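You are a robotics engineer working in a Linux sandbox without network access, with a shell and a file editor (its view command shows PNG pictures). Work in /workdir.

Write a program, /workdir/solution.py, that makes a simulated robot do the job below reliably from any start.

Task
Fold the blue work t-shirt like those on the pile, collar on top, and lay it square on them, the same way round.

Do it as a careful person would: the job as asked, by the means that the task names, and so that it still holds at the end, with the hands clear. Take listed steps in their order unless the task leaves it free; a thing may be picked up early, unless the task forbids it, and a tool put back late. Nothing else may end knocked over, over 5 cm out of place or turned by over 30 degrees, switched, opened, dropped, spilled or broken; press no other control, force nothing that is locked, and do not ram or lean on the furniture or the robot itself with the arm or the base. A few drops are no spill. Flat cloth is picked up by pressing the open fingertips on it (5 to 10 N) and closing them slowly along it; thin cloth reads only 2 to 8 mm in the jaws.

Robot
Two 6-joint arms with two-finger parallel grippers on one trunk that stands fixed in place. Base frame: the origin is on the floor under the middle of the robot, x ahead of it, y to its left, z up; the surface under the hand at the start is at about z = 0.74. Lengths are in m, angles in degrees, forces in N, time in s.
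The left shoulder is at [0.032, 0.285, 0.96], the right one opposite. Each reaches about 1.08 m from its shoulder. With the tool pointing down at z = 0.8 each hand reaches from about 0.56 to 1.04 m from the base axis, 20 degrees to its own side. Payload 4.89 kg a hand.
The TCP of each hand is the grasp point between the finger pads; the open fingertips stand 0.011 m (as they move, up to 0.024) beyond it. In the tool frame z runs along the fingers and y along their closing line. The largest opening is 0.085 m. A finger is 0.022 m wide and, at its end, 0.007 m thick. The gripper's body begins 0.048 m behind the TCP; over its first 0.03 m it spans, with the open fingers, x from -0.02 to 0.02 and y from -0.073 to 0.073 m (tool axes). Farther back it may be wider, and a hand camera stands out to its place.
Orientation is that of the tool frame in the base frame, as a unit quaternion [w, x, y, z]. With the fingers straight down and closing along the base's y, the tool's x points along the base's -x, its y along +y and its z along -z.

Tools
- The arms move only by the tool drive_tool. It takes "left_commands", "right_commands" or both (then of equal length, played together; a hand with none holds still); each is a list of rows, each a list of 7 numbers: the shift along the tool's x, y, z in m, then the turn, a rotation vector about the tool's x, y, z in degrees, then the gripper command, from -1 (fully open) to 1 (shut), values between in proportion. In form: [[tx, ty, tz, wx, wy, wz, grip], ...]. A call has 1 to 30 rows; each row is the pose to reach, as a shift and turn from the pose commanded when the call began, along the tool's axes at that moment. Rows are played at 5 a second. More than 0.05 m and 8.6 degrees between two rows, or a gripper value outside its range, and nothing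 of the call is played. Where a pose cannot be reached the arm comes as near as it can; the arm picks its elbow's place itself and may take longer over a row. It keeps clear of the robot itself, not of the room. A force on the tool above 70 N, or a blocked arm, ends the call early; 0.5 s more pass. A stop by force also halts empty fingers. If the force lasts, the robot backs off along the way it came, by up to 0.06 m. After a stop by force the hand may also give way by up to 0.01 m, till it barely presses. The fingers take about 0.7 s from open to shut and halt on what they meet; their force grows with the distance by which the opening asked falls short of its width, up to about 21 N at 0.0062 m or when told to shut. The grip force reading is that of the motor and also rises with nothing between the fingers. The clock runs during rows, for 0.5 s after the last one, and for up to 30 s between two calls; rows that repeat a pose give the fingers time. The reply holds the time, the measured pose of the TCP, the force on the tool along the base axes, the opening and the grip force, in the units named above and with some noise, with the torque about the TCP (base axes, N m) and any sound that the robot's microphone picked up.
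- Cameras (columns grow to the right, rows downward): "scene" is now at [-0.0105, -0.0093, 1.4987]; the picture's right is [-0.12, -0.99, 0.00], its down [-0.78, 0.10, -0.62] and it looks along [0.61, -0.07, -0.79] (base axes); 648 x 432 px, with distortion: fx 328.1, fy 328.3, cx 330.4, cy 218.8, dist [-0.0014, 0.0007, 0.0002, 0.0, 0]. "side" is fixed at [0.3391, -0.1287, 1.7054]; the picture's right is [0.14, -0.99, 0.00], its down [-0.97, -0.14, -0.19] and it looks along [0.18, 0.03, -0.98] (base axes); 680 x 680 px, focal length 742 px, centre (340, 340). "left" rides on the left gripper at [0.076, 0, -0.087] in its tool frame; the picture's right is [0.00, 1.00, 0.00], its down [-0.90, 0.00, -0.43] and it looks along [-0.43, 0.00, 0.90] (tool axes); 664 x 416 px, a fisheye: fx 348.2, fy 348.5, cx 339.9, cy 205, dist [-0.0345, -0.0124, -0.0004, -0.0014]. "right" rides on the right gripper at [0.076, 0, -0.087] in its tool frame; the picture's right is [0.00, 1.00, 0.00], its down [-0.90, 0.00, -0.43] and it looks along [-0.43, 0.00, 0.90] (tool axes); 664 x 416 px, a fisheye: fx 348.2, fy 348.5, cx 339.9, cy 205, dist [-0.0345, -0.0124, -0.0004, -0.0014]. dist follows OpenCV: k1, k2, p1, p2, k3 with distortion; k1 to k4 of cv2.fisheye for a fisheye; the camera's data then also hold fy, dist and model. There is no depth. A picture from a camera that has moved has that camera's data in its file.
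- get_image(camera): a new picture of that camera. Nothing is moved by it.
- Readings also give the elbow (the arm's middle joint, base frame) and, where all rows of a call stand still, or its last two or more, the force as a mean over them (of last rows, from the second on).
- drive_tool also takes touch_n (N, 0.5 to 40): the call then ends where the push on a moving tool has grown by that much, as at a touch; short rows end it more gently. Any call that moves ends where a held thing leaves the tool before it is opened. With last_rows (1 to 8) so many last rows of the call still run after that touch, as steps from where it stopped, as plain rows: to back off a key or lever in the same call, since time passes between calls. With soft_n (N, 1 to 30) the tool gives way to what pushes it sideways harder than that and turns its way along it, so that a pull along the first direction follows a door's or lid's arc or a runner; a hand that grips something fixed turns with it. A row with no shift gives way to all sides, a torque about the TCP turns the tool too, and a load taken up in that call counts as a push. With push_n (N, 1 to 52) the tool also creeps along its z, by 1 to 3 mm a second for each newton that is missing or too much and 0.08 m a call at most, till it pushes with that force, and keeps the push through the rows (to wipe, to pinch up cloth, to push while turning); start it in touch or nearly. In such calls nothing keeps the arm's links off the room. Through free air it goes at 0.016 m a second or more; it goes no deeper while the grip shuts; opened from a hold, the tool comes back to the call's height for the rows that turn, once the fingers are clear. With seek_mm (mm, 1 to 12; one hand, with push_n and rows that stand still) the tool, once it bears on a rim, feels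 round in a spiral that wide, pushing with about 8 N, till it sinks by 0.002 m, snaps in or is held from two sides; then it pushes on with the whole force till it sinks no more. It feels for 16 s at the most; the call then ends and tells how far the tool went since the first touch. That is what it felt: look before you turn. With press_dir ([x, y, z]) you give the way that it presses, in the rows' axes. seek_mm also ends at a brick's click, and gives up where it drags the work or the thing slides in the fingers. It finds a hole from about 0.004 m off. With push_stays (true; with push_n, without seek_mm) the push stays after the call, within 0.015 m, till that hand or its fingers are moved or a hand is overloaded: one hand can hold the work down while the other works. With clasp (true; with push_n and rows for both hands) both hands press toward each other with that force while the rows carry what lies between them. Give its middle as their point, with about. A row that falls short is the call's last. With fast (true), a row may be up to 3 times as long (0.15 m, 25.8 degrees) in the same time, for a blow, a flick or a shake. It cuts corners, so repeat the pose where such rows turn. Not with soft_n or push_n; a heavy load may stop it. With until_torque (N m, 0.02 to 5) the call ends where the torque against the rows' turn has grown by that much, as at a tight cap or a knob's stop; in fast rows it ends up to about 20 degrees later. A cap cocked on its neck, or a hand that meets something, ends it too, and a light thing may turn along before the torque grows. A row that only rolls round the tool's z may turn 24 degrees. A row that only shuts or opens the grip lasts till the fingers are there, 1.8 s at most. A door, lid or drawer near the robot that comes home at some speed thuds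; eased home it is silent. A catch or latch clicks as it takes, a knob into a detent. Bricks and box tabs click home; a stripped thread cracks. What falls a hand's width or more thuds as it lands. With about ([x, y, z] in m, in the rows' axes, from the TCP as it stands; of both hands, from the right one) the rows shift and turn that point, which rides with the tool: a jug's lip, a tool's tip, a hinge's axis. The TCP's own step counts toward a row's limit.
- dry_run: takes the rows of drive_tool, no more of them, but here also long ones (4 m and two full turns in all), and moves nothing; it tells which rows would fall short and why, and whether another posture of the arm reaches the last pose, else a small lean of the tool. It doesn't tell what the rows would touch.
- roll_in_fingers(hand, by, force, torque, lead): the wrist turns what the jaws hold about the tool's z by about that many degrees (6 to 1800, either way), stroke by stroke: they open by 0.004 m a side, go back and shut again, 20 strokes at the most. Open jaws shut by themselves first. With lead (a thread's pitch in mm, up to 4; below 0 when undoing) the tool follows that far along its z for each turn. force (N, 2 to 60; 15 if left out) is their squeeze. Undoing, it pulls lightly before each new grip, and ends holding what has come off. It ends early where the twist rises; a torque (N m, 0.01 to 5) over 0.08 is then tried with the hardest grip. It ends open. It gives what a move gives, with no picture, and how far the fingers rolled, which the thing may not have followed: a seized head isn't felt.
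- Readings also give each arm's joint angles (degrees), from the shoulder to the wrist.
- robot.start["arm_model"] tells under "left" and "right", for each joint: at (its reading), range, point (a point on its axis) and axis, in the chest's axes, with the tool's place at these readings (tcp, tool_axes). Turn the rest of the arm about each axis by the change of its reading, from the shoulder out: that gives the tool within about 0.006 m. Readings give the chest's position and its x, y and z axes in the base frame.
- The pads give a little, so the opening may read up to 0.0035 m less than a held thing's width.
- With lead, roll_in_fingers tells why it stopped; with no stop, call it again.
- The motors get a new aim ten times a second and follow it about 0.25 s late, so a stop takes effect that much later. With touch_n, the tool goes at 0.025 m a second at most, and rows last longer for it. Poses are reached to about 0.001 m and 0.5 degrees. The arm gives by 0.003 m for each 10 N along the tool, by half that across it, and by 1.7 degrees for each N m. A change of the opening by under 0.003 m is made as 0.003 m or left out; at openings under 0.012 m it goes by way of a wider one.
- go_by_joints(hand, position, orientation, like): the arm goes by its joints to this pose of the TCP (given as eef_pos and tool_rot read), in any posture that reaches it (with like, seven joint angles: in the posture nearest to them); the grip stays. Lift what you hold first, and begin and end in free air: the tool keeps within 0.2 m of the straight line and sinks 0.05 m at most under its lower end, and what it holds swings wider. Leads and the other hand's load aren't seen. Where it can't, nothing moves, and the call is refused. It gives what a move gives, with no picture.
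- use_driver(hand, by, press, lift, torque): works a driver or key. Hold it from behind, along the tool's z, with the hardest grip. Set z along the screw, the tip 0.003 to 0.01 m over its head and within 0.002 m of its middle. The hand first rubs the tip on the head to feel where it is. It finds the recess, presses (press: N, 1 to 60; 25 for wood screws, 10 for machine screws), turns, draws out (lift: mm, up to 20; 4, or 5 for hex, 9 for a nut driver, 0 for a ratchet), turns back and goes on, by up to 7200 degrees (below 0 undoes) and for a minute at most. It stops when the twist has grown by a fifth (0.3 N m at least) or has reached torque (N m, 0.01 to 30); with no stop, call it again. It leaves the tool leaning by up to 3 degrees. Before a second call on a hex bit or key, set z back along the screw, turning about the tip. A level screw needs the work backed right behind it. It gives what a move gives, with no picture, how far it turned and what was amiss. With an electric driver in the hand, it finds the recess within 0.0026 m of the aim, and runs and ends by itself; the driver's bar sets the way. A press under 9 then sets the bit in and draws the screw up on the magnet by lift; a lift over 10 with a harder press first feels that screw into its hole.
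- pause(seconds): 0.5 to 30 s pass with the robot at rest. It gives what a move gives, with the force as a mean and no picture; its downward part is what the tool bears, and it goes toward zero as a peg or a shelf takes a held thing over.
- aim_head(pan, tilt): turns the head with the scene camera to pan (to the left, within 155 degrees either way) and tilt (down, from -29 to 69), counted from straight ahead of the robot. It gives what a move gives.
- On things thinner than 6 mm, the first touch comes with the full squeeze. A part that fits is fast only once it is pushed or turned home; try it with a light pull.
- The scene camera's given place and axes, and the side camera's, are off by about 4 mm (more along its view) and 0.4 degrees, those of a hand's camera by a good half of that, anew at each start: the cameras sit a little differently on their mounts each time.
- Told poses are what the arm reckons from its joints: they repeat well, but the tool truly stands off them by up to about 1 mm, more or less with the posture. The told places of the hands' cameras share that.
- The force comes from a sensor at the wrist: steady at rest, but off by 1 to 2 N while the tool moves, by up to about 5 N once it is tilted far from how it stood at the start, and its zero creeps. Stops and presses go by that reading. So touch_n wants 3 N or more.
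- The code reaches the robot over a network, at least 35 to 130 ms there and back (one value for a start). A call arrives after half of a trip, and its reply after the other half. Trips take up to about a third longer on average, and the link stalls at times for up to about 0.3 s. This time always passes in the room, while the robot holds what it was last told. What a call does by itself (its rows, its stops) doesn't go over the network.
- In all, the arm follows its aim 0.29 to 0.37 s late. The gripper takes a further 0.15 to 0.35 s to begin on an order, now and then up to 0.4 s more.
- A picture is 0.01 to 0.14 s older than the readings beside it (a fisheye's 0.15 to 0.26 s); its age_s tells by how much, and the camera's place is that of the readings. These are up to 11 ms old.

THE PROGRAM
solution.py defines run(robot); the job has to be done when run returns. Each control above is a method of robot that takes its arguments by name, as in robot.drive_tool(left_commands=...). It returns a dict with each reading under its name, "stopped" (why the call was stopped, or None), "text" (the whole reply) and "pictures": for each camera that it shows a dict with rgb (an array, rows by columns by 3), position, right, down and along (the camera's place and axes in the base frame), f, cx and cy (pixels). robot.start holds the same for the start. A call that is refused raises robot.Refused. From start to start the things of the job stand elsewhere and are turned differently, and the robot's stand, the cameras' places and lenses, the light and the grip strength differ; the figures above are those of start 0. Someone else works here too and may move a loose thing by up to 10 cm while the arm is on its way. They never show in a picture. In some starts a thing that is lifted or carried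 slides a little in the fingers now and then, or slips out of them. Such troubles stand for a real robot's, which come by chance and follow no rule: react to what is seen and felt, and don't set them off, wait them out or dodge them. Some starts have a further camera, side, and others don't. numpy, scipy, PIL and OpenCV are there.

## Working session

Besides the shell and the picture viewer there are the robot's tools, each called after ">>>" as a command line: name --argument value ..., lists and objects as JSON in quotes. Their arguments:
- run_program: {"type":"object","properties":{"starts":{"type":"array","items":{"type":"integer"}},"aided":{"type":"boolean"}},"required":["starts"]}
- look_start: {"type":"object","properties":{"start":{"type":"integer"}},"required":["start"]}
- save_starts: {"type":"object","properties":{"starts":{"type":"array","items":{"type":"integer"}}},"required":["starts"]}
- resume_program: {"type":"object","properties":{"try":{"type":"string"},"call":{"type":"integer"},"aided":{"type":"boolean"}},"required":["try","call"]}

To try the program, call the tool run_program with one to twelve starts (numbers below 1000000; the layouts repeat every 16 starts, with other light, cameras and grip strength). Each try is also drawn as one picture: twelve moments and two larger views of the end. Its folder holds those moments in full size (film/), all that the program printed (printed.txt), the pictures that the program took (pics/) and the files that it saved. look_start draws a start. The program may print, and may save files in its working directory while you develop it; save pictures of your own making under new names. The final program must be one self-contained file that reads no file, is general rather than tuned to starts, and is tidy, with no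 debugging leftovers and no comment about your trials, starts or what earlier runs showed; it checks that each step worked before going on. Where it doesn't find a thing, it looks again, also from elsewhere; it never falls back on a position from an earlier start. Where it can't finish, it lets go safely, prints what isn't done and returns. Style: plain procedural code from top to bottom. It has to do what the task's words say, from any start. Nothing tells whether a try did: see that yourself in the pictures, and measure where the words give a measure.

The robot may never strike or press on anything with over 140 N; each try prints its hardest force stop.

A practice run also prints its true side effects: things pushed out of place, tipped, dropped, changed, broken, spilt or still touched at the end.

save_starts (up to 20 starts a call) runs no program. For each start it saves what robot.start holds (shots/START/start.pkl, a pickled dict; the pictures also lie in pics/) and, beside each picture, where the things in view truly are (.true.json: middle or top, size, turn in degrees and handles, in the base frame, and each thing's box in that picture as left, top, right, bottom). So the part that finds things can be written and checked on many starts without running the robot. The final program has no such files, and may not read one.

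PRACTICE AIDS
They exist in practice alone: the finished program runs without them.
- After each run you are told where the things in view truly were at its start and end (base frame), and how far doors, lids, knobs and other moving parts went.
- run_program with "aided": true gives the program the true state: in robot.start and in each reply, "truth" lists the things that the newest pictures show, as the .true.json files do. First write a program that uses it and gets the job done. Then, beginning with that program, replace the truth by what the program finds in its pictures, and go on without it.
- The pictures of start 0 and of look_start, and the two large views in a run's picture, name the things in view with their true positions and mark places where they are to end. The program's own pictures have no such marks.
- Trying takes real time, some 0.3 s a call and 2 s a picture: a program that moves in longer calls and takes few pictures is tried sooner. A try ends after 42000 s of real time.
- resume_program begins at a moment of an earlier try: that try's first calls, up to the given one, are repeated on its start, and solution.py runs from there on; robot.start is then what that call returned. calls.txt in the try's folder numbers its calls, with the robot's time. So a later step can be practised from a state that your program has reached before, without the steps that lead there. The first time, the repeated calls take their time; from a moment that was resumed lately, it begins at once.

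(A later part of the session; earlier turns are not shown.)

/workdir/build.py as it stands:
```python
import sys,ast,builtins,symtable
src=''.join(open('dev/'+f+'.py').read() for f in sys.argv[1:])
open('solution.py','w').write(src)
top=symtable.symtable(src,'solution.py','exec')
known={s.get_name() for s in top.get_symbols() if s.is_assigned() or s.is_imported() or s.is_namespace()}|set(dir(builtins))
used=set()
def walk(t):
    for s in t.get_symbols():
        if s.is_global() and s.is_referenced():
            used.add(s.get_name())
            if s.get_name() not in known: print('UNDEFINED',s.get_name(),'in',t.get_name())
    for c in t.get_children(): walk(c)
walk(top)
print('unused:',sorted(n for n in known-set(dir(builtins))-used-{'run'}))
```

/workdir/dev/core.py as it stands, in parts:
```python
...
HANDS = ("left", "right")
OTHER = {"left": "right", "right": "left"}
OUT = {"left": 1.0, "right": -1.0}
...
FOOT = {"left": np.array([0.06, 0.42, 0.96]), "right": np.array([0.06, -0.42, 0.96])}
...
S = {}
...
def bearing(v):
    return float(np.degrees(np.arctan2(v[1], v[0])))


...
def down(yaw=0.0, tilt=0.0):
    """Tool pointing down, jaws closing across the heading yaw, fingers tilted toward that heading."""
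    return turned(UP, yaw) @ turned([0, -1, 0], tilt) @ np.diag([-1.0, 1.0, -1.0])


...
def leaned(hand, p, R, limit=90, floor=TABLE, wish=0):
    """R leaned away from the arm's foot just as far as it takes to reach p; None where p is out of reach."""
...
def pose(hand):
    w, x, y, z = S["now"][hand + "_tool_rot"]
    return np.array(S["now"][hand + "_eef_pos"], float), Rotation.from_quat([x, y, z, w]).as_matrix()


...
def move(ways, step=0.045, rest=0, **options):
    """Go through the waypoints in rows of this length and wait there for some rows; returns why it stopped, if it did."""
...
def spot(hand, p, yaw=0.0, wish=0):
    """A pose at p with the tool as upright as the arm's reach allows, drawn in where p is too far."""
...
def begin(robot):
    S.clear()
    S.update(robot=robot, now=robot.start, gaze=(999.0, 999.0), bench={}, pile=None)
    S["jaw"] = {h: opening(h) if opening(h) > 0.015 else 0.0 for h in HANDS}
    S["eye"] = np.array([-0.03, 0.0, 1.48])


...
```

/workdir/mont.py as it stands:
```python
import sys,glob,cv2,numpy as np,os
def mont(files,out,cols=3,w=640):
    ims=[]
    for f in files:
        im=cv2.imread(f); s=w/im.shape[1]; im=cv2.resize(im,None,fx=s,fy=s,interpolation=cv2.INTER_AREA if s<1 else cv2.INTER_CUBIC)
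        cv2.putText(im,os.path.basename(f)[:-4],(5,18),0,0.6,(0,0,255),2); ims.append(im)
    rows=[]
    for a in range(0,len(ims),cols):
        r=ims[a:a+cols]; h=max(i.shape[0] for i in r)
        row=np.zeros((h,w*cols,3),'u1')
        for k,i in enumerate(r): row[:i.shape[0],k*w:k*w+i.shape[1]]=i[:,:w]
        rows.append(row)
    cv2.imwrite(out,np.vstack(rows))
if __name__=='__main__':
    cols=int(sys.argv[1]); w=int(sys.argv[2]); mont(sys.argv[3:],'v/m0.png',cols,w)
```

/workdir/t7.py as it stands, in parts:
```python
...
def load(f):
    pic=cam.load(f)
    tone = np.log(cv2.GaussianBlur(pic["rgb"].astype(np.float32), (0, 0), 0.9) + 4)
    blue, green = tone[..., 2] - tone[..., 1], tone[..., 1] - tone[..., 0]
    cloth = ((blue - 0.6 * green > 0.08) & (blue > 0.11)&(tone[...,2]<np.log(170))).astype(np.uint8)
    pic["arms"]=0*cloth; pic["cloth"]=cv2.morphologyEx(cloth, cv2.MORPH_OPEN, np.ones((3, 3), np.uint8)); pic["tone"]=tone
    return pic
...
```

View /workdir/v/m0.png

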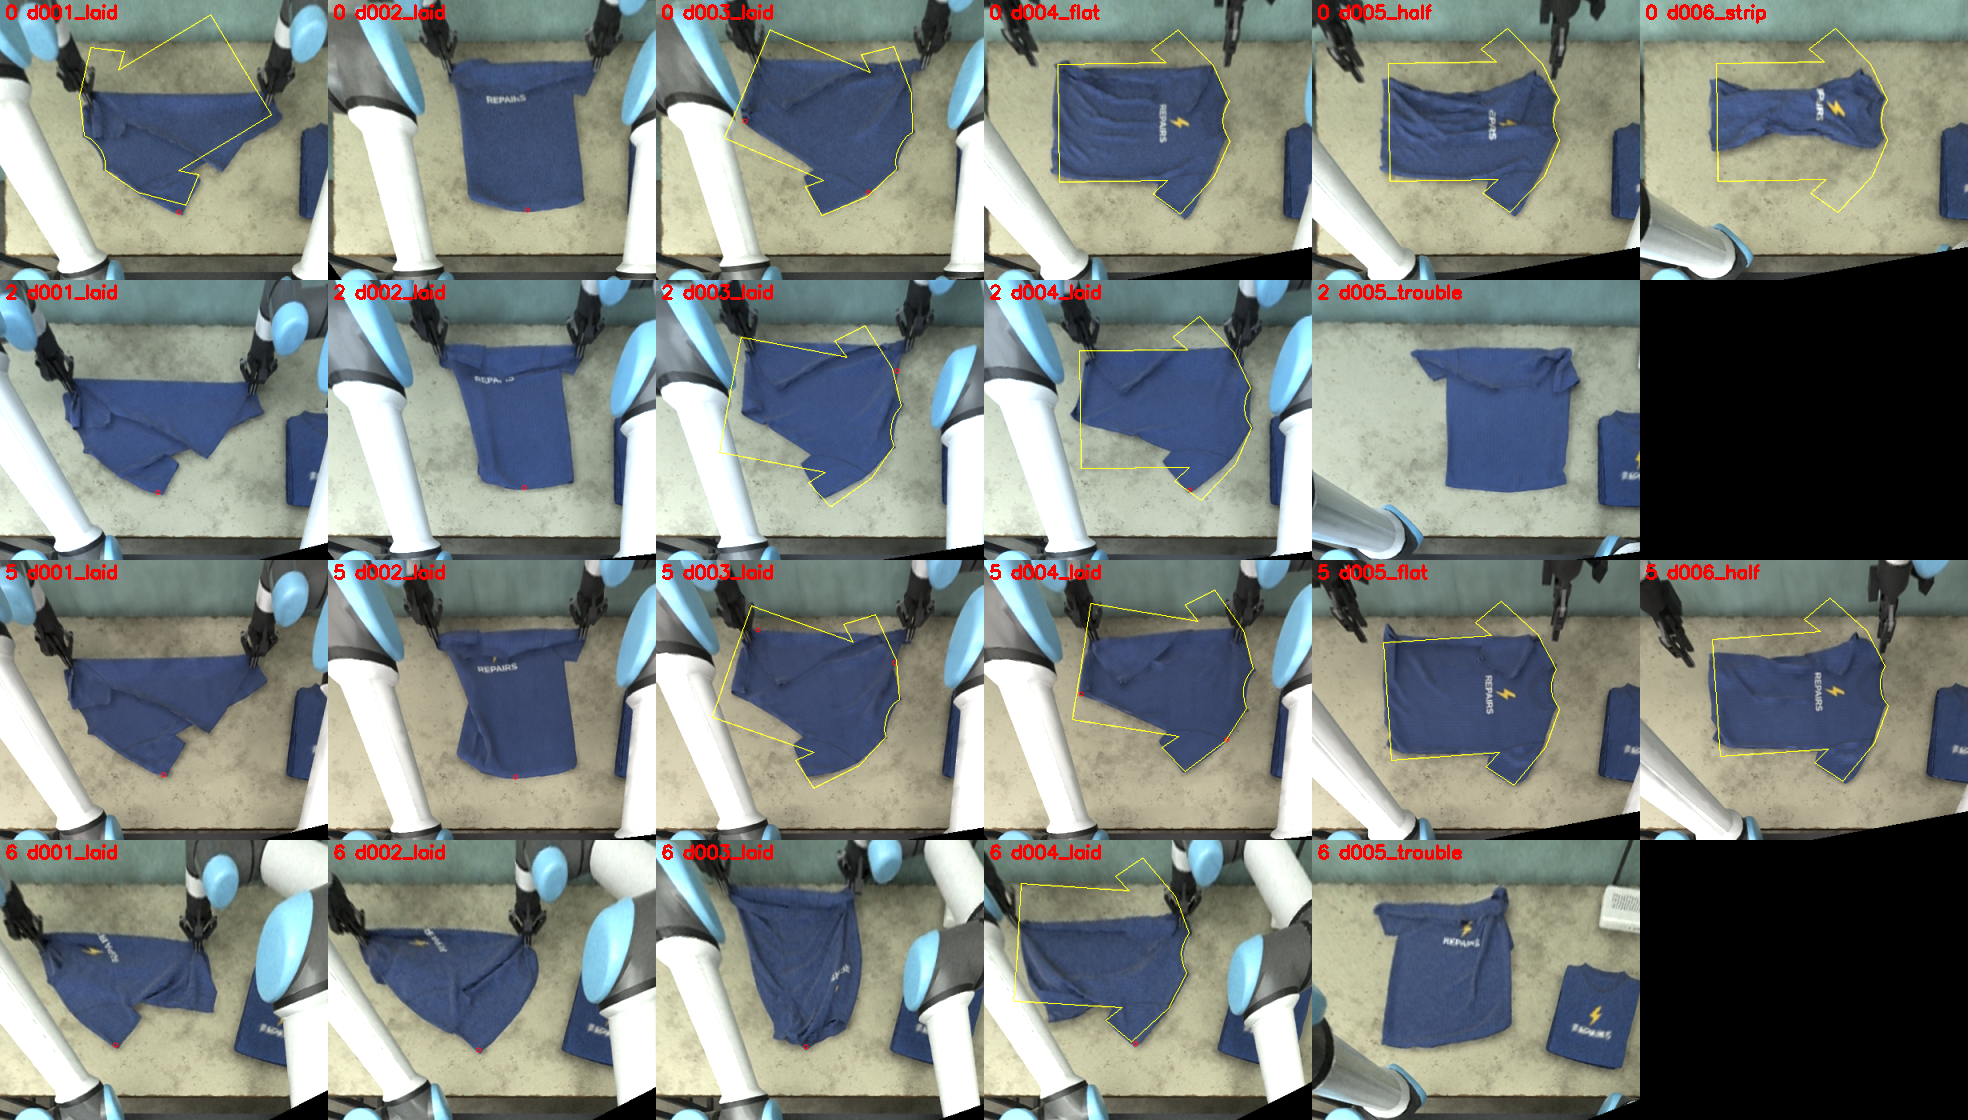

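```bash
cd /workdir && grep -l dry_run dev/*.py runs/*/solution.py | head; grep -h "meet" runs/011_start*/log.txt | cut -c1-400 | head -20; grep -h -A1 "meet" runs/011_start*/log.txt | grep "^t=" | head -20; python3 - <<'E'
import pickle
s=pickle.load(open('shots/0/start.pkl','rb'))
for h in ('left','right'):
    print(h,s['arm_model'][h])
E
```

```text
dev/e5.py
runs/006_start12/solution.py
   >> right hand out of reach, approached as far as the arm can: row 9 (row 9: the arm would meet the other arm; short by 0.022 m and 0.0 degrees)
   >> right hand out of reach, approached as far as the arm can: row 1 (row 1: the arm would meet the other arm; short by 0.021 m and 0.0 degrees)
   >> right hand out of reach, approached as far as the arm can: row 1 (row 1: the arm would meet the other arm; short by 0.021 m and 0.0 degrees)
   >> right hand out of reach, approached as far as the arm can: row 8 (row 8: the arm would meet the other arm; short by 0.023 m and 0.0 degrees)
   >> right hand out of reach, approached as far as the arm can: row 1 (row 1: the arm would meet the other arm; short by 0.023 m and 0.0 degrees)
   >> right hand out of reach, approached as far as the arm can: row 1 (row 1: the arm would meet the other arm; short by 0.019 m and 0.0 degrees)
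   >> left hand out of reach, approached as far as the arm can: row 12 (row 12: the arm would meet the other arm; short by 0.015 m and 4.0 degrees)
t=62.1 n=10 real=77 | l [0.779 0.658 0.776] F[-0.3, 0.2, 0.8] w=0.0031 | r [0.476 0.346 0.879] F[0.1, -0.5, 0.8] w=0.0445
t=63.0 n=1 real=25 | l [0.779 0.658 0.776] F[-0.1, -0.2, 0.8] w=0.0031 | r [0.476 0.346 0.88 ] F[-0.3, -0.6, 0.7] w=0.0449
t=64.0 n=11 real=23 | l [0.779 0.658 0.776] F[-0.1, -0.1, 1.0] w=0.0031 | r [0.476 0.346 0.88 ] F[-0.6, -0.6, 0.5] w=0.0449
t=66.9 n=9 real=65 | l [0.784 0.593 0.776] F[-0.6, -1.4, 0.3] w=0.0037 | r [0.457 0.311 0.881] F[0.6, 0.0, 0.5] w=0.0444
t=67.8 n=1 real=22 | l [0.784 0.592 0.776] F[-0.4, -0.7, 0.6] w=0.0037 | r [0.457 0.31  0.881] F[0.5, 0.3, 0.2] w=0.0444
t=68.6 n=11 real=22 | l [0.784 0.592 0.776] F[-0.5, -0.9, 0.3] w=0.0037 | r [0.457 0.31  0.881] F[0.6, 0.1, 0.2] w=0.0444
t=140.3 n=13 real=79 | l [ 0.465 -0.112  0.879] F[0.4, -0.6, 0.6] w=0.0455 | r [ 0.88  -0.165  0.789] F[0.1, 0.5, 1.3] w=0.0032
left {'at': [11.75, 11.06, 0.0, 96.99, 108.03, 89.98, 11.8], 'range': [[-170.0, 170.0], [-95.0, 112.0], [0.0, 0.0], [2.0, 164.0], [-66.0, 273.0], [-170.0, 170.0], [-175.0, 175.0]], 'point': [[0.06, 0.42, 0.0], [0.0319, 0.2849, 0.0], [0.0319, 0.2849, 0.0], [0.1384, 0.3965, 0.4171], [0.5033, 0.3207, 0.2956], [0.4775, 0.1963, 0.2956], [0.5753, 0.1759, 0.1956]], 'axis': [[0.0, 0.0, -1.0], [0.2036, 0.9791, 0.0], [0.0, 0.0, 0.0], [0.2036, 0.9791, 0.0], [-0.2036, -0.9791, 0.0], [0.9791, -0.2036, -0.0004], [0.0004, 0.0003, 1.0]], 'slides': [False, False, False, False, False, False, False], 'tcp': [0.5753, 0.1759, 0.0535], 'tool_axes': [[-1.0, -0.0009, 0.0004], [-0.0009, 1.0, -0.0003], [-0.0004, -0.0003, -1.0]]}
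right {'at': [-3.22, 7.11, 0.0, 97.37, 104.47, 90.0, -3.25], 'range': [[-170.0, 170.0], [-95.0, 112.0], [0.0, 0.0], [2.0, 164.0], [-66.0, 273.0], [-170.0, 170.0], [-175.0, 175.0]], 'point': [[0.06, -0.42, 0.0], [0.0678, -0.2822, 0.0], [0.0678, -0.2822, 0.0], [0.1129, -0.416, 0.4217], [0.4919, -0.4373, 0.3237], [0.499, -0.3105, 0.3237], [0.5988, -0.3161, 0.2237]], 'axis': [[0.0, 0.0, 1.0], [0.0561, 0.9984, 0.0], [0.0, 0.0, 0.0], [0.0561, 0.9984, 0.0], [-0.0561, -0.9984, 0.0], [-0.9984, 0.0561, 0.0001], [-0.0001, 0.0, -1.0]], 'slides': [False, False, False, False, False, False, False], 'tcp': [0.5988, -0.3161, 0.0817], 'tool_axes': [[-1.0, -0.0006, 0.0001], [-0.0006, 1.0, 0.0], [-0.0001, 0.0, -1.0]]}
```

```bash
cd /workdir && ls runs/011_start5/pics | grep png | tr '\n' ' '; grep -n "pic \|target\|flat\|half" runs/011_start5/log.txt | cut -c1-150 | tail -40
```

```text
000_left.png 000_right.png 000_scene.png 000_side.png 003_scene.png 005_scene.png 006_right.png 008_scene.png 010_right.png 013_right.png 020_scene.png 023_scene.png 025_left.png 034_scene.png 038_scene.png 042_right.png 050_scene.png 054_scene.png 057_left.png 067_scene.png 071_scene.png 074_right.png 076_left.png 084_scene.png 088_scene.png 091_right.png 092_left.png 101_scene.png 107_left.png 108_right.png 110_scene.png 111_side.png 120_left.png 121_right.png 122_scene.png 123_side.png 128_scene.png 129_side.png 12:   pic 5 scene
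14:   pic 6 right
20:   pic 7 scene
23:   pic 8 right
27:   pic 9 right
28:target right [0.404, 0.006] [0.996, -0.093] 0.02 -> [0.423, 0.004] [0.994, -0.109]
34:   pic 10 scene
38:   pic 11 scene
41:   pic 12 left
42:target left [0.59, 0.134] [0.0, -1.0] 0.045 -> [0.575, 0.117] [0.001, -1.0]
50:   pic 13 scene
54:   pic 14 scene
59:   pic 15 right
60:target right [0.403, 0.146] [1.0, 0.0] 0.045 -> [0.409, 0.139] [0.948, 0.319]
68:   pic 16 scene
72:   pic 17 scene
77:   pic 18 left
78:target left [0.394, 0.054] [1.0, 0.0] 0.045 -> [0.402, 0.057] [1.0, 0.017]
86:   pic 19 scene
90:   pic 20 scene
95:   pic 21 right
96:target right [0.824, -0.137] [0.3, 0.954] 0 -> [0.827, -0.128] [0.3, 0.954]
98:   pic 22 left
99:target left [0.945, 0.377] [-0.812, -0.584] 0.045 -> [0.904, 0.389] [-0.641, -0.767]
107:   pic 23 scene
111:   pic 24 scene
116:   pic 25 right
117:target right [0.536, -0.153] [0.619, 0.785] 0 -> [0.538, -0.151] [0.619, 0.785]
119:   pic 26 left
120:target left [0.707, 0.395] [0.53, -0.848] 0.045 -> [0.708, 0.376] [0.498, -0.867]
128:   pic 27 scene
135:   pic 28 left
137:   pic 29 right
139:flat [0.723, -0.164, 94.059] length 0.65 skew -3.531 corner [0.457, 0.482]
141:   pic 30 scene
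149:   pic 31 left
151:   pic 32 right
153:half [0.736, -0.167, 94.059] far top -0.189 length 0.654
155:   pic 33 scene
163:   pic 34 scene
```

```bash
cd /workdir && python3 mont.py 2 900 runs/011_start5/pics/107_left.png runs/011_start5/pics/108_right.png runs/011_start5/pics/120_left.png runs/011_start5/pics/111_side.png; cat dev/e5.py; grep -i "row" runs/006_start12/log.txt runs/006_start12/printed.txt | head -20
```

```text
def dry(robot, hand, p, R):
    p0, R0 = pose(hand)
    n = 8
    v = Rot.from_matrix(R0.T @ R).as_rotvec()
    rows = [[float(x) for x in (*(R0.T @ (np.asarray(p) - p0) * s), *np.degrees(v * s), -1)] for s in [1.0]]
    r = robot.dry_run(**{hand + "_commands": rows})
    a = arm(hand, p, R)
    note(hand, np.round(p, 2), a and {k: round(float(a[k]), 3) for k in ("span", "roll", "sin2")}, [l for l in r["text"].split("\n") if not l.startswith(("left_", "right_", "time_s", "chest", "head", "left joints", "right joints"))], [k for k in r if not k.startswith(("left", "right"))] if not S.get("once") else "")
    S["once"] = 1

def run(robot):
    begin(robot)
    for h in HANDS:
        note(h, arm(h, *pose(h)), robot.start[h + "_joint angles"])
    move(left=([0.45, 0.6, 1.1], down(0)))
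    for p in [(0.5, -0.3), (0.4, -0.3), (0.35, -0.3), (0.3, -0.3), (0.25, -0.3), (0.35, -0.42), (0.3, -0.42), (0.3, -0.1), (0.25, -0.1), (0.25, 0.1), (0.35,0.2), (0.5,0.3), (0.96, -0.42), (0.99, -0.42)]:
        dry(robot, "right", [*p, 0.76], down(0))
    for p in [(1.0, -0.3), (1.05, -0.3), (1.1, -0.3), (1.12, -0.3)]:
        dry(robot, "right", [*p, 0.76], lean("right", [*p, 0.76], down(0), limit=50))
    for p in [(0.5, 0, 1.5), (0.5, 0, 1.7), (0.5, 0, 1.8), (0.5, -0.3, 1.8), (0.5,0.2,1.7)]:
        dry(robot, "right", p, lean("right", p, down(0)))
    for y in (60, 120, -60, -120):
        r = move(right=([0.6, -0.3, 1.05], down(y)))
        note(y, arm("right", *pose("right"))["roll"], r["right_joint angles"])
    move(right=([0.6, -0.3, 1.05], down(0)))
    for y in (0.1, 0.0, -0.1, -0.15, -0.2):
        r = move(left=([0.6, y, 1.05], down(0)))
    r = move(left=([0.5, 0.3, 1.05], down(0)))
    r = move(right=([0.5, 0.0, 1.05], down(0)))
    for x in (0.8, 0.75, 0.7, 0.65):
        r = move(left=([x, 0.3, 1.05], down(0)))
        r = move(left=([x, 0.0, 1.05], down(0)))
        r = move(left=([x, 0.3, 1.05], down(0)))
runs/006_start12/log.txt:right [ 0.5  -0.3   0.76] {'span': 0.341, 'roll': 0.914, 'sin2': 1.0} ['every row is in reach'] ['stopped', 'text', 'every row is in reach', 'pictures']
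runs/006_start12/log.txt:right [ 0.4  -0.3   0.76] {'span': 0.241, 'roll': 1.184, 'sin2': 1.0} ['every row is in reach'] 
runs/006_start12/log.txt:right [ 0.35 -0.3   0.76] {'span': 0.192, 'roll': 1.39, 'sin2': 1.0} ['every row is in reach'] 
runs/006_start12/log.txt:right [ 0.3  -0.3   0.76] {'span': 0.143, 'roll': 1.684, 'sin2': 1.0} ["right hand would fall short: row 1 (row 1: the arm would meet the robot's body; short by 0.009 m and 0.0 degrees; no clear posture reaches the last pose from here; it does with the tool turned by [-15.0, 0.0, 0.0] degrees about the base axes)"] 
runs/006_start12/log.txt:right [ 0.25 -0.3   0.76] {'span': 0.095, 'roll': 2.137, 'sin2': 1.0} ["right hand would fall short: row 1 (row 1: the arm would meet the robot's body; short by 0.057 m and 0.0 degrees; another posture of the arm reaches the last pose)"] 
runs/006_start12/log.txt:right [ 0.35 -0.42  0.76] {'span': 0.166, 'roll': 25.972, 'sin2': 1.0} ['every row is in reach'] 
runs/006_start12/log.txt:right [ 0.3  -0.42  0.76] {'span': 0.112, 'roll': 31.949, 'sin2': 1.0} ["right hand would fall short: row 1 (row 1: the arm would meet the robot's body; short by 0.046 m and 0.0 degrees; another posture of the arm reaches the last pose)"] 
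runs/006_start12/log.txt:right [ 0.3  -0.1   0.76] {'span': 0.282, 'roll': -34.618, 'sin2': 1.0} ['every row is in reach'] 
runs/006_start12/log.txt:right [ 0.25 -0.1   0.76] {'span': 0.253, 'roll': -39.347, 'sin2': 1.0} ['every row is in reach'] 
runs/006_start12/log.txt:right [0.25 0.1  0.76] {'span': 0.441, 'roll': -56.667, 'sin2': 1.0} ['every row is in reach'] 
runs/006_start12/log.txt:right [0.35 0.2  0.76] {'span': 0.574, 'roll': -54.24, 'sin2': 1.0} ['every row is in reach'] 
runs/006_start12/log.txt:right [0.5  0.3  0.76] {'span': 0.735, 'roll': -49.914, 'sin2': 1.0} ['every row is in reach'] 
runs/006_start12/log.txt:right [ 0.96 -0.42  0.76] {'span': 0.792, 'roll': 8.112, 'sin2': 1.0} ['every row is in reach'] 
runs/006_start12/log.txt:right [ 0.99 -0.42  0.76] {'span': 0.822, 'roll': 7.849, 'sin2': 1.0} ['right hand would fall short: row 1 (row 1: joint 3 at its end (1 is at the shoulder); short by 0.005 m and 0.0 degrees; no clear posture reaches the last pose from here; it does with the tool turned by [21.0, -21.0, 0.0] degrees about the base axes)'] 
runs/006_start12/log.txt:right [ 1.   -0.3   0.76] {'span': 0.798, 'roll': 0.666, 'sin2': 1.0} ['every row is in reach'] 
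runs/006_start12/log.txt:right [ 1.05 -0.3   0.76] {'span': 0.799, 'roll': 0.518, 'sin2': 0.998} ['every row is in reach'] 
runs/006_start12/log.txt:right [ 1.1  -0.3   0.76] {'span': 0.799, 'roll': -0.835, 'sin2': 0.994} ['every row is in reach'] 
runs/006_start12/log.txt:right [ 1.12 -0.3   0.76] {'span': 0.816, 'roll': -1.112, 'sin2': 0.994} ['every row is in reach'] 
runs/006_start12/log.txt:right [0.5 0.  1.5] {'span': 0.799, 'roll': -30.509, 'sin2': 0.991} ['every row is in reach'] 
runs/006_start12/log.txt:right [0.5 0.  1.7] {'span': 0.798, 'roll': -36.77, 'sin2': 0.95} ['every row is in reach'] 
```

View /workdir/v/m0.png

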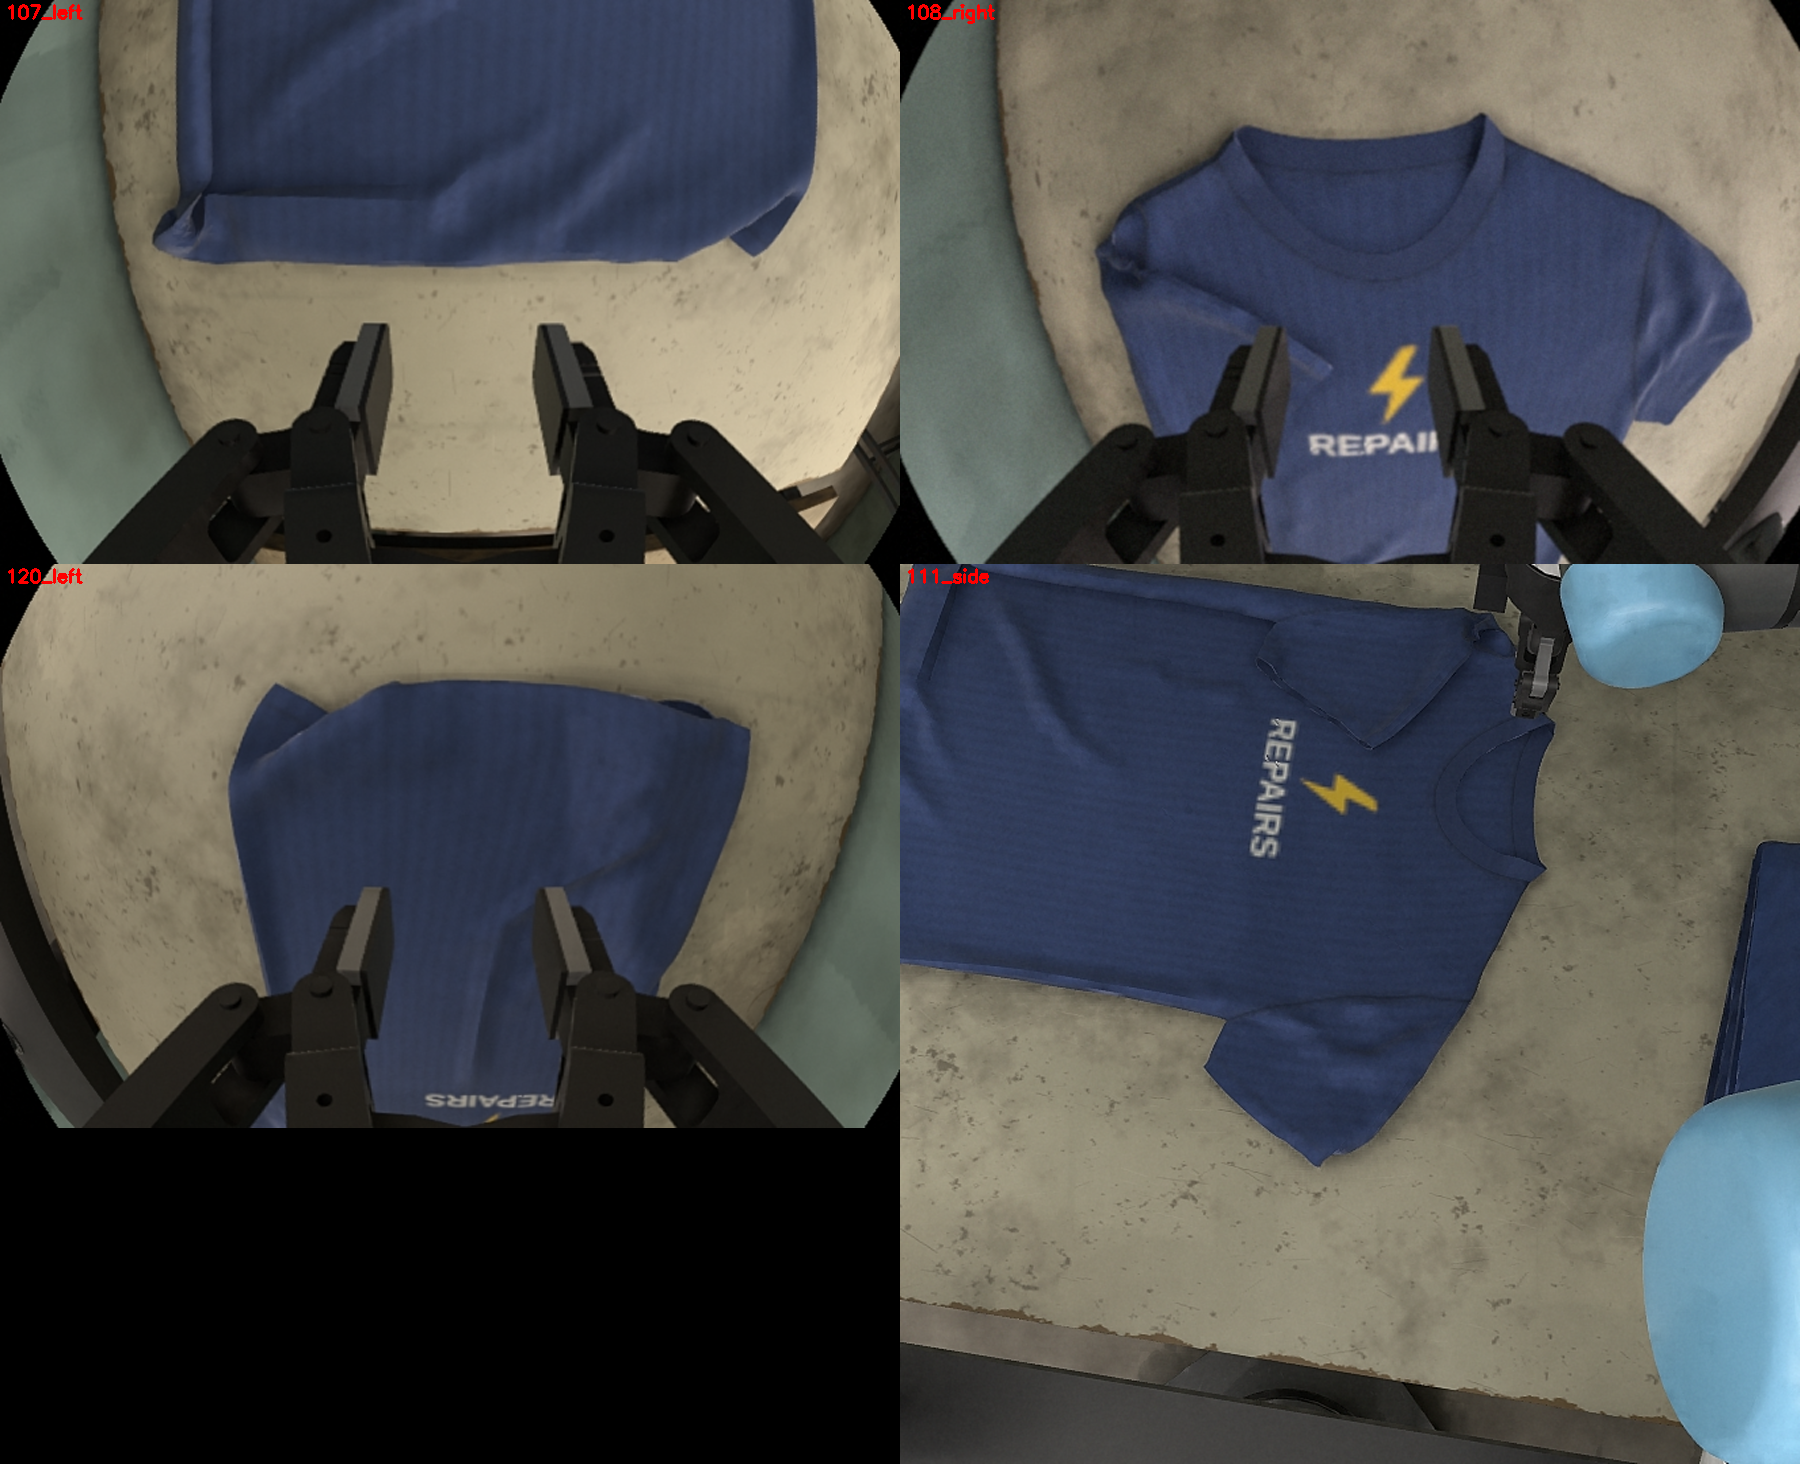

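```bash
cd /workdir && cat > dev/e9.py <<'E'

def run(robot):
    begin(robot)
    S["bench"] = {}
    rng = np.random.default_rng(int(robot.start["pictures"]["scene"]["f"] * 1000))
    out = []
    def rand(hand, box):
        while True:
            p = rng.uniform(*box)
            yaw = bearing(p - FOOT[hand]) + rng.uniform(-110, 110)
            R = leaned(hand, p, down(yaw), wish=rng.choice([0, 0, 20, 40]), floor=0.7)
            if R is not None:
                return p, R
    def dry(hand, p, R):
        p0, R0 = pose(hand)
        row = [float(v) for v in (*R0.T @ (p - p0), *Rotation.from_matrix(R0.T @ R).as_rotvec(degrees=True), 0.0)]
        try:
            r = robot.dry_run(**{hand + "_commands": [row]})
        except robot.Refused as e:
            return
        out.append({"hand": hand, "goal": (p, R), "now": {h: pose(h) for h in HANDS}, "text": r["text"]})
    for hand in HANDS:
        o, s = OTHER[hand], OUT[hand]
        move({hand: [spot(hand, [0.55, 0.45 * s, 1.05])], o: [spot(o, [0.55, -0.45 * s, 1.05])]}, step=0.1)
        move({hand: [spot(hand, [0.55, 0.2 * s, 1.0])], o: [spot(o, [0.5, -0.62 * s, 1.0])]}, step=0.1)
        for k in range(60):
            lo, hi = sorted((-0.45 * s, 0.3 * s))
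            dry(hand, *rand(hand, ([0.1, lo, 0.77], [0.42, hi, 1.3])))
        move({hand: [spot(hand, [0.5, 0.5 * s, 1.0])]}, step=0.1)
        for j in range(6):
            lo, hi = sorted((-0.6 * s, 0.0))
            p, R = rand(o, ([0.5, lo, 0.93], [0.9, hi, 1.1]))
            move({o: [(p, R)]}, step=0.1)
            for k in range(18):
                lo, hi = sorted((p[1] - 0.1 * s, p[1] + 0.35 * s))
                dry(hand, *rand(hand, ([0.35, lo, 0.8], [0.9, hi, 1.1])))
        pickle.dump(out, open("dry.pkl", "wb"))
E
python3 build.py core e9
```

```text
unused: ['blobs', 'clearance', 'grown', 'head_picture', 'heading', 'holds', 'leftward', 'lookup', 'set_jaws', 'topview', 'wrap']
```

>>> run_program --starts '[3,4,12,14]' --aided true

```text
start 3: the program ran to its end; ended at 64 s after 354 calls; force stops 0; side effects: none; picture: runs/012_start3/film.png
truly, at the start (base frame, m): blue work t-shirt middle [0.806, 0.199, 0.781], its own corners (two of the hem, then the upper outer ends) [[0.672, 0.247, 0.742], [0.807, 0.218, 0.741], [0.718, 0.125, 0.743], [0.74, 0.28, 0.741]], the middle of its top edge [0.946, 0.186, 0.749], 13% lying open
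truly, at the end (base frame, m): blue work t-shirt middle [0.806, 0.199, 0.781], its own corners (two of the hem, then the upper outer ends) [[0.672, 0.247, 0.742], [0.807, 0.218, 0.741], [0.718, 0.125, 0.743], [0.74, 0.28, 0.741]], the middle of its top edge [0.946, 0.186, 0.749], 13% lying open; folded blue work t-shirt middle [0.772, -0.385, 0.769], turned -92.0 degrees; folded blue work t-shirt middle [0.789, -0.384, 0.749], turned -95.0 degrees

start 4: the program ran to its end; ended at 57 s after 354 calls; force stops 0; side effects: none; picture: runs/012_start4/film.png
truly, at the start (base frame, m): blue work t-shirt middle [0.699, 0.151, 0.781], its own corners (two of the hem, then the upper outer ends) [[0.567, 0.204, 0.742], [0.701, 0.17, 0.741], [0.608, 0.08, 0.743], [0.635, 0.235, 0.741]], the middle of its top edge [0.839, 0.133, 0.749], 13% lying open
truly, at the end (base frame, m): blue work t-shirt middle [0.699, 0.151, 0.781], its own corners (two of the hem, then the upper outer ends) [[0.567, 0.204, 0.742], [0.701, 0.17, 0.741], [0.608, 0.08, 0.743], [0.635, 0.235, 0.741]], the middle of its top edge [0.839, 0.133, 0.749], 13% lying open; folded blue work t-shirt middle [0.82, -0.407, 0.769], turned -74.0 degrees; folded blue work t-shirt middle [0.832, -0.398, 0.749], turned -76.0 degrees

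start 12: the program ran to its end; ended at 71 s after 354 calls; force stops 0; side effects: none; picture: runs/012_start12/film.png
truly, at the start (base frame, m): blue work t-shirt middle [0.705, 0.064, 0.781], its own corners (two of the hem, then the upper outer ends) [[0.566, 0.029, 0.742], [0.695, 0.079, 0.741], [0.672, -0.047, 0.743], [0.604, 0.094, 0.741]], the middle of its top edge [0.829, 0.13, 0.749], 13% lying open
truly, at the end (base frame, m): blue work t-shirt middle [0.705, 0.064, 0.781], its own corners (two of the hem, then the upper outer ends) [[0.566, 0.029, 0.742], [0.695, 0.079, 0.741], [0.672, -0.047, 0.743], [0.604, 0.094, 0.741]], the middle of its top edge [0.829, 0.13, 0.749], 13% lying open; folded blue work t-shirt middle [0.743, -0.481, 0.769], turned -77.0 degrees; folded blue work t-shirt middle [0.756, -0.469, 0.749], turned -80.0 degrees

start 14: the program ran to its end; ended at 64 s after 354 calls; force stops 0; side effects: none; picture: runs/012_start14/film.png
truly, at the start (base frame, m): blue work t-shirt middle [0.704, -0.127, 0.781], its own corners (two of the hem, then the upper outer ends) [[0.561, -0.127, 0.742], [0.698, -0.11, 0.741], [0.645, -0.227, 0.743], [0.614, -0.073, 0.741]], the middle of its top edge [0.84, -0.094, 0.749], 13% lying open; folded blue work t-shirt middle [0.727, -0.581, 0.769], turned -73.0 degrees; folded blue work t-shirt middle [0.739, -0.572, 0.749], turned -76.0 degrees
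truly, at the end (base frame, m): blue work t-shirt middle [0.704, -0.127, 0.781], its own corners (two of the hem, then the upper outer ends) [[0.561, -0.127, 0.742], [0.698, -0.11, 0.741], [0.645, -0.227, 0.743], [0.614, -0.073, 0.741]], the middle of its top edge [0.84, -0.094, 0.749], 13% lying open; folded blue work t-shirt middle [0.727, -0.581, 0.769], turned -73.0 degrees; folded blue work t-shirt middle [0.739, -0.572, 0.749], turned -76.0 degrees
```

```bash
cd /workdir && cat > cal.py <<'E'
import pickle,glob,re,numpy as np,collections
from scipy.spatial.transform import Rotation
G={}; exec(open('dev/core.py').read(),G); G['S']['bench']={}
D=[d for f in glob.glob('runs/012_start*/dry.pkl') for d in pickle.load(open(f,'rb'))]
kinds=collections.Counter()
for d in D:
    m=re.search(r'row 1: ([^;]*); short by ([\d.]+) m and ([\d.]+)',d['text'])
    d['why']=m.group(1) if m else 'ok'; d['short']=(float(m.group(2)),float(m.group(3))) if m else (0,0)
    kinds[d['why']]+=1
    P=dict(d['now']); p0,R0=P[d['hand']]; p,R=d['goal']; v=Rotation.from_matrix(R0.T@R).as_rotvec()
    d['path']=[(p0+(p-p0)*s,R0@Rotation.from_rotvec(v*s).as_matrix()) for s in np.linspace(0,1,6)]
    P[d['hand']]=d['goal']; d['cl']=G['clearance'](P,0.0425)
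if __name__=='__main__':
    print(kinds)
    for lo in np.arange(-0.06,0.12,0.01):
        x=[d for d in D if lo<=d['cl']<lo+0.01]
        print(round(lo,2),'ok',sum(d['why']=='ok' for d in x),'meet',sum('other arm' in d['why'] for d in x),[d['short'] for d in x if 'other arm' in d['why']][:8])
    for d in D:
        if 'body' in d['why'] and d['hand']=='right':
            a=G['posture'](d['hand'],*d['goal']); print(d['goal'][0].round(2),'wrist',a['wrist'].round(2),'cuff',a['cuff'].round(2),'elbow',a['elbow'].round(2),round(a['span'],2),d['short'])
E
python3 cal.py
```

```text
Counter({'ok': 1111, 'the arm would meet the other arm': 208, "the arm would meet the robot's body": 13, 'joint 6 at its end (1 is at the shoulder)': 7, "the arm can't take that pose from this posture": 5})
-0.06 ok 4 meet 24 [(0.073, 16.0), (0.063, 2.0), (0.11, 6.0), (0.039, 1.0), (0.142, 33.0), (0.06, 8.0), (0.15, 12.0), (0.094, 8.0)]
-0.05 ok 7 meet 17 [(0.034, 7.0), (0.103, 15.0), (0.032, 4.0), (0.057, 1.0), (0.116, 7.0), (0.054, 4.0), (0.012, 1.0), (0.027, 3.0)]
-0.04 ok 6 meet 28 [(0.065, 15.0), (0.035, 1.0), (0.073, 9.0), (0.017, 1.0), (0.091, 13.0), (0.029, 2.0), (0.036, 0.0), (0.022, 1.0)]
-0.03 ok 20 meet 21 [(0.017, 1.0), (0.029, 7.0), (0.13, 18.0), (0.109, 19.0), (0.055, 2.0), (0.023, 1.0), (0.007, 2.0), (0.008, 0.0)]
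-0.02 ok 23 meet 12 [(0.071, 3.0), (0.042, 9.0), (0.112, 1.0), (0.015, 3.0), (0.027, 3.0), (0.058, 16.0), (0.016, 1.0), (0.016, 1.0)]
-0.01 ok 26 meet 6 [(0.02, 2.0), (0.03, 7.0), (0.039, 9.0), (0.006, 1.0), (0.074, 18.0), (0.013, 3.0)]
0.0 ok 46 meet 5 [(0.016, 2.0), (0.028, 6.0), (0.027, 7.0), (0.014, 1.0), (0.007, 0.0)]
0.01 ok 44 meet 1 [(0.02, 4.0)]
0.02 ok 50 meet 0 []
0.03 ok 39 meet 0 []
0.04 ok 48 meet 0 []
0.05 ok 35 meet 0 []
0.06 ok 33 meet 0 []
0.07 ok 35 meet 0 []
0.08 ok 24 meet 0 []
0.09 ok 34 meet 0 []
0.1 ok 42 meet 0 []
0.11 ok 32 meet 0 []
[ 0.13 -0.29  1.12] wrist [ 0.05 -0.43  1.31] cuff [ 0.14 -0.48  1.31] elbow [ 0.43 -0.61  1.07] 0.36 (0.15, 28.0)
[ 0.26 -0.28  0.99] wrist [ 0.17 -0.35  1.2 ] cuff [ 0.1  -0.28  1.19] elbow [-0.25 -0.14  1.02] 0.24 (0.022, 9.0)
[ 0.13 -0.22  0.94] wrist [ 0.1  -0.3   1.16] cuff [ 0.01 -0.27  1.16] elbow [-0.34 -0.28  0.94] 0.23 (0.072, 16.0)
[ 0.14 -0.29  1.04] wrist [ 0.14 -0.29  1.28] cuff [ 0.04 -0.29  1.28] elbow [-0.33 -0.41  1.14] 0.32 (0.007, 0.0)
[ 0.15 -0.27  0.8 ] wrist [ 0.21 -0.17  1.01] cuff [ 0.13 -0.22  1.05] elbow [ 0.03 -0.44  1.38] 0.2 (0.02, 1.0)
[0.14 0.27 0.81] wrist [0.12 0.12 0.99] cuff [0.09 0.04 0.93] elbow [ 0.15 -0.16  1.28] 0.45 (0.091, 21.0)
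[ 0.2  -0.21  1.15] wrist [ 0.11 -0.34  1.34] cuff [ 0.03 -0.28  1.34] elbow [-0.28 -0.19  1.09] 0.39 (0.045, 11.0)
[0.16 0.1  0.79] wrist [0.16 0.1  1.03] cuff [0.12 0.01 1.03] elbow [ 0.13 -0.26  1.35] 0.42 (0.024, 0.0)
```

```bash
cd /workdir && python3 - <<'E'
from cal import *
for d in D:
    if 'joint 6' in d['why'] or 'posture' in d['why']:
        a=G['posture'](d['hand'],*d['goal']); print(d['why'][:12],d['hand'],d['goal'][0].round(2),'z',d['goal'][1][:,2].round(2),round(a['span'],2),[round(G['posture'](d['hand'],*q)['roll']) for q in d['path']],d['short'], 'across.z',round(a['inward']@d['goal'][1][:,2],2))
# closest ok poses to the trunk
rows=[]
for d in D:
    b=G['beads'](G['limbs'](d['hand'],*d['goal'],0.0425)[:10])
    m=(np.hypot(b[:,0],b[:,1])-b[:,3]); k=m.argmin()
    rows.append((m[k].round(3),d['why'][-10:],b[k].round(2)))
for r in sorted(rows,key=lambda r:r[0])[:30]: print(r)
E
```

```text
joint 6 at i left [ 0.13 -0.13  1.05] z [ 0.04 -0.34 -0.94] 0.45 [10, 52, 95, 141, -169, -118] (0.137, 44.0) across.z 0.09
the arm can' left [0.16 0.2  1.14] z [ 0.27 -0.59 -0.77] 0.38 [10, -4, -19, -37, -67, -97] (0.068, 13.0) across.z 0.64
the arm can' left [0.14 0.25 1.29] z [ 0.15 -0.31 -0.94] 0.57 [10, -17, -45, -75, -112, -166] (0.044, 12.0) across.z 0.34
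joint 6 at i left [ 0.21 -0.17  0.93] z [ 0.  0. -1.] 0.54 [10, 56, 102, 149, -166, -121] (0.143, 49.0) across.z 0.0
joint 6 at i right [0.18 0.03 1.12] z [ 0.  0. -1.] 0.53 [-10, -53, -98, -144, 169, 122] (0.12, 46.0) across.z 0.0
joint 6 at i right [0.11 0.27 1.08] z [ 0.  0. -1.] 0.69 [-10, -57, -106, -154, 160, 115] (0.198, 52.0) across.z 0.0
joint 6 at i right [0.11 0.26 0.78] z [ 0.  0. -1.] 0.57 [-10, -57, -105, -153, 161, 117] (0.202, 50.0) across.z 0.0
the arm can' left [0.12 0.21 1.03] z [ 0.17 -0.62 -0.77] 0.28 [10, -4, -20, -41, -99, -87] (0.098, 18.0) across.z 0.64
the arm can' left [0.22 0.19 1.06] z [ 0.36 -0.53 -0.77] 0.3 [10, 7, 4, 1, -5, -45] (0.011, 1.0) across.z 0.64
joint 6 at i left [ 0.11 -0.24  1.08] z [ 0.05 -0.64 -0.77] 0.48 [10, 52, 92, 140, -162, -108] (0.172, 48.0) across.z 0.16
joint 6 at i right [ 0.13 -0.02  0.95] z [ 0.  0. -1.] 0.37 [-10, -51, -93, -138, 175, 127] (0.11, 41.0) across.z 0.0
the arm can' right [ 0.12 -0.25  1.25] z [ 0.11  0.32 -0.94] 0.53 [-10, 4, 20, 36, 59, 91] (0.053, 7.0) across.z 0.34
(np.float64(-0.01), 'ok', array([ 0.04, -0.02,  1.3 ,  0.06]))
(np.float64(0.003), ' shoulder)', array([ 0.06, -0.02,  1.21,  0.06]))
(np.float64(0.005), ' other arm', array([0.05, 0.04, 1.21, 0.06]))
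(np.float64(0.008), 'ok', array([0.05, 0.05, 1.16, 0.06]))
(np.float64(0.008), 'ok', array([0.05, 0.04, 1.16, 0.06]))
(np.float64(0.014), ' shoulder)', array([0.06, 0.04, 1.24, 0.06]))
(np.float64(0.017), 'ok', array([0.04, 0.01, 0.97, 0.03]))
(np.float64(0.018), 'ok', array([0.07, 0.01, 1.52, 0.06]))
(np.float64(0.024), 'ok', array([0.04, 0.03, 1.19, 0.03]))
(np.float64(0.025), 'ok', array([ 0.07, -0.04,  1.28,  0.06]))
(np.float64(0.028), 'ok', array([0.05, 0.07, 1.05, 0.06]))
(np.float64(0.032), "bot's body", array([0.07, 0.05, 0.93, 0.06]))
(np.float64(0.032), 'ok', array([ 0.08, -0.05,  1.2 ,  0.06]))
(np.float64(0.033), 'ok', array([0.09, 0.02, 1.45, 0.06]))
(np.float64(0.033), 'ok', array([0.06, 0.07, 1.19, 0.06]))
(np.float64(0.034), ' other arm', array([ 0.08, -0.04,  1.48,  0.06]))
(np.float64(0.034), 'ok', array([0.09, 0.02, 1.12, 0.06]))
(np.float64(0.036), 'ok', array([0.06, 0.07, 1.45, 0.06]))
(np.float64(0.037), ' other arm', array([ 0.05, -0.08,  1.41,  0.06]))
(np.float64(0.04), 'ok', array([0.06, 0.07, 1.42, 0.06]))
(np.float64(0.04), 'ok', array([ 0.06, -0.08,  1.17,  0.06]))
(np.float64(0.042), 'ok', array([0.09, 0.05, 1.41, 0.06]))
(np.float64(0.042), "bot's body", array([0.1 , 0.02, 1.03, 0.06]))
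(np.float64(0.047), 'ok', array([0.04, 0.06, 1.02, 0.03]))
(np.float64(0.05), ' other arm', array([ 0.06, -0.09,  1.39,  0.06]))
(np.float64(0.056), 'ok', array([ 0.06, -0.1 ,  1.38,  0.06]))
(np.float64(0.058), ' shoulder)', array([ 0.11, -0.04,  1.36,  0.06]))
(np.float64(0.059), 'ok', array([ 0.12, -0.  ,  1.06,  0.06]))
(np.float64(0.06), ' other arm', array([0.11, 0.03, 1.09, 0.06]))
(np.float64(0.06), 'ok', array([0.11, 0.04, 1.35, 0.06]))
```

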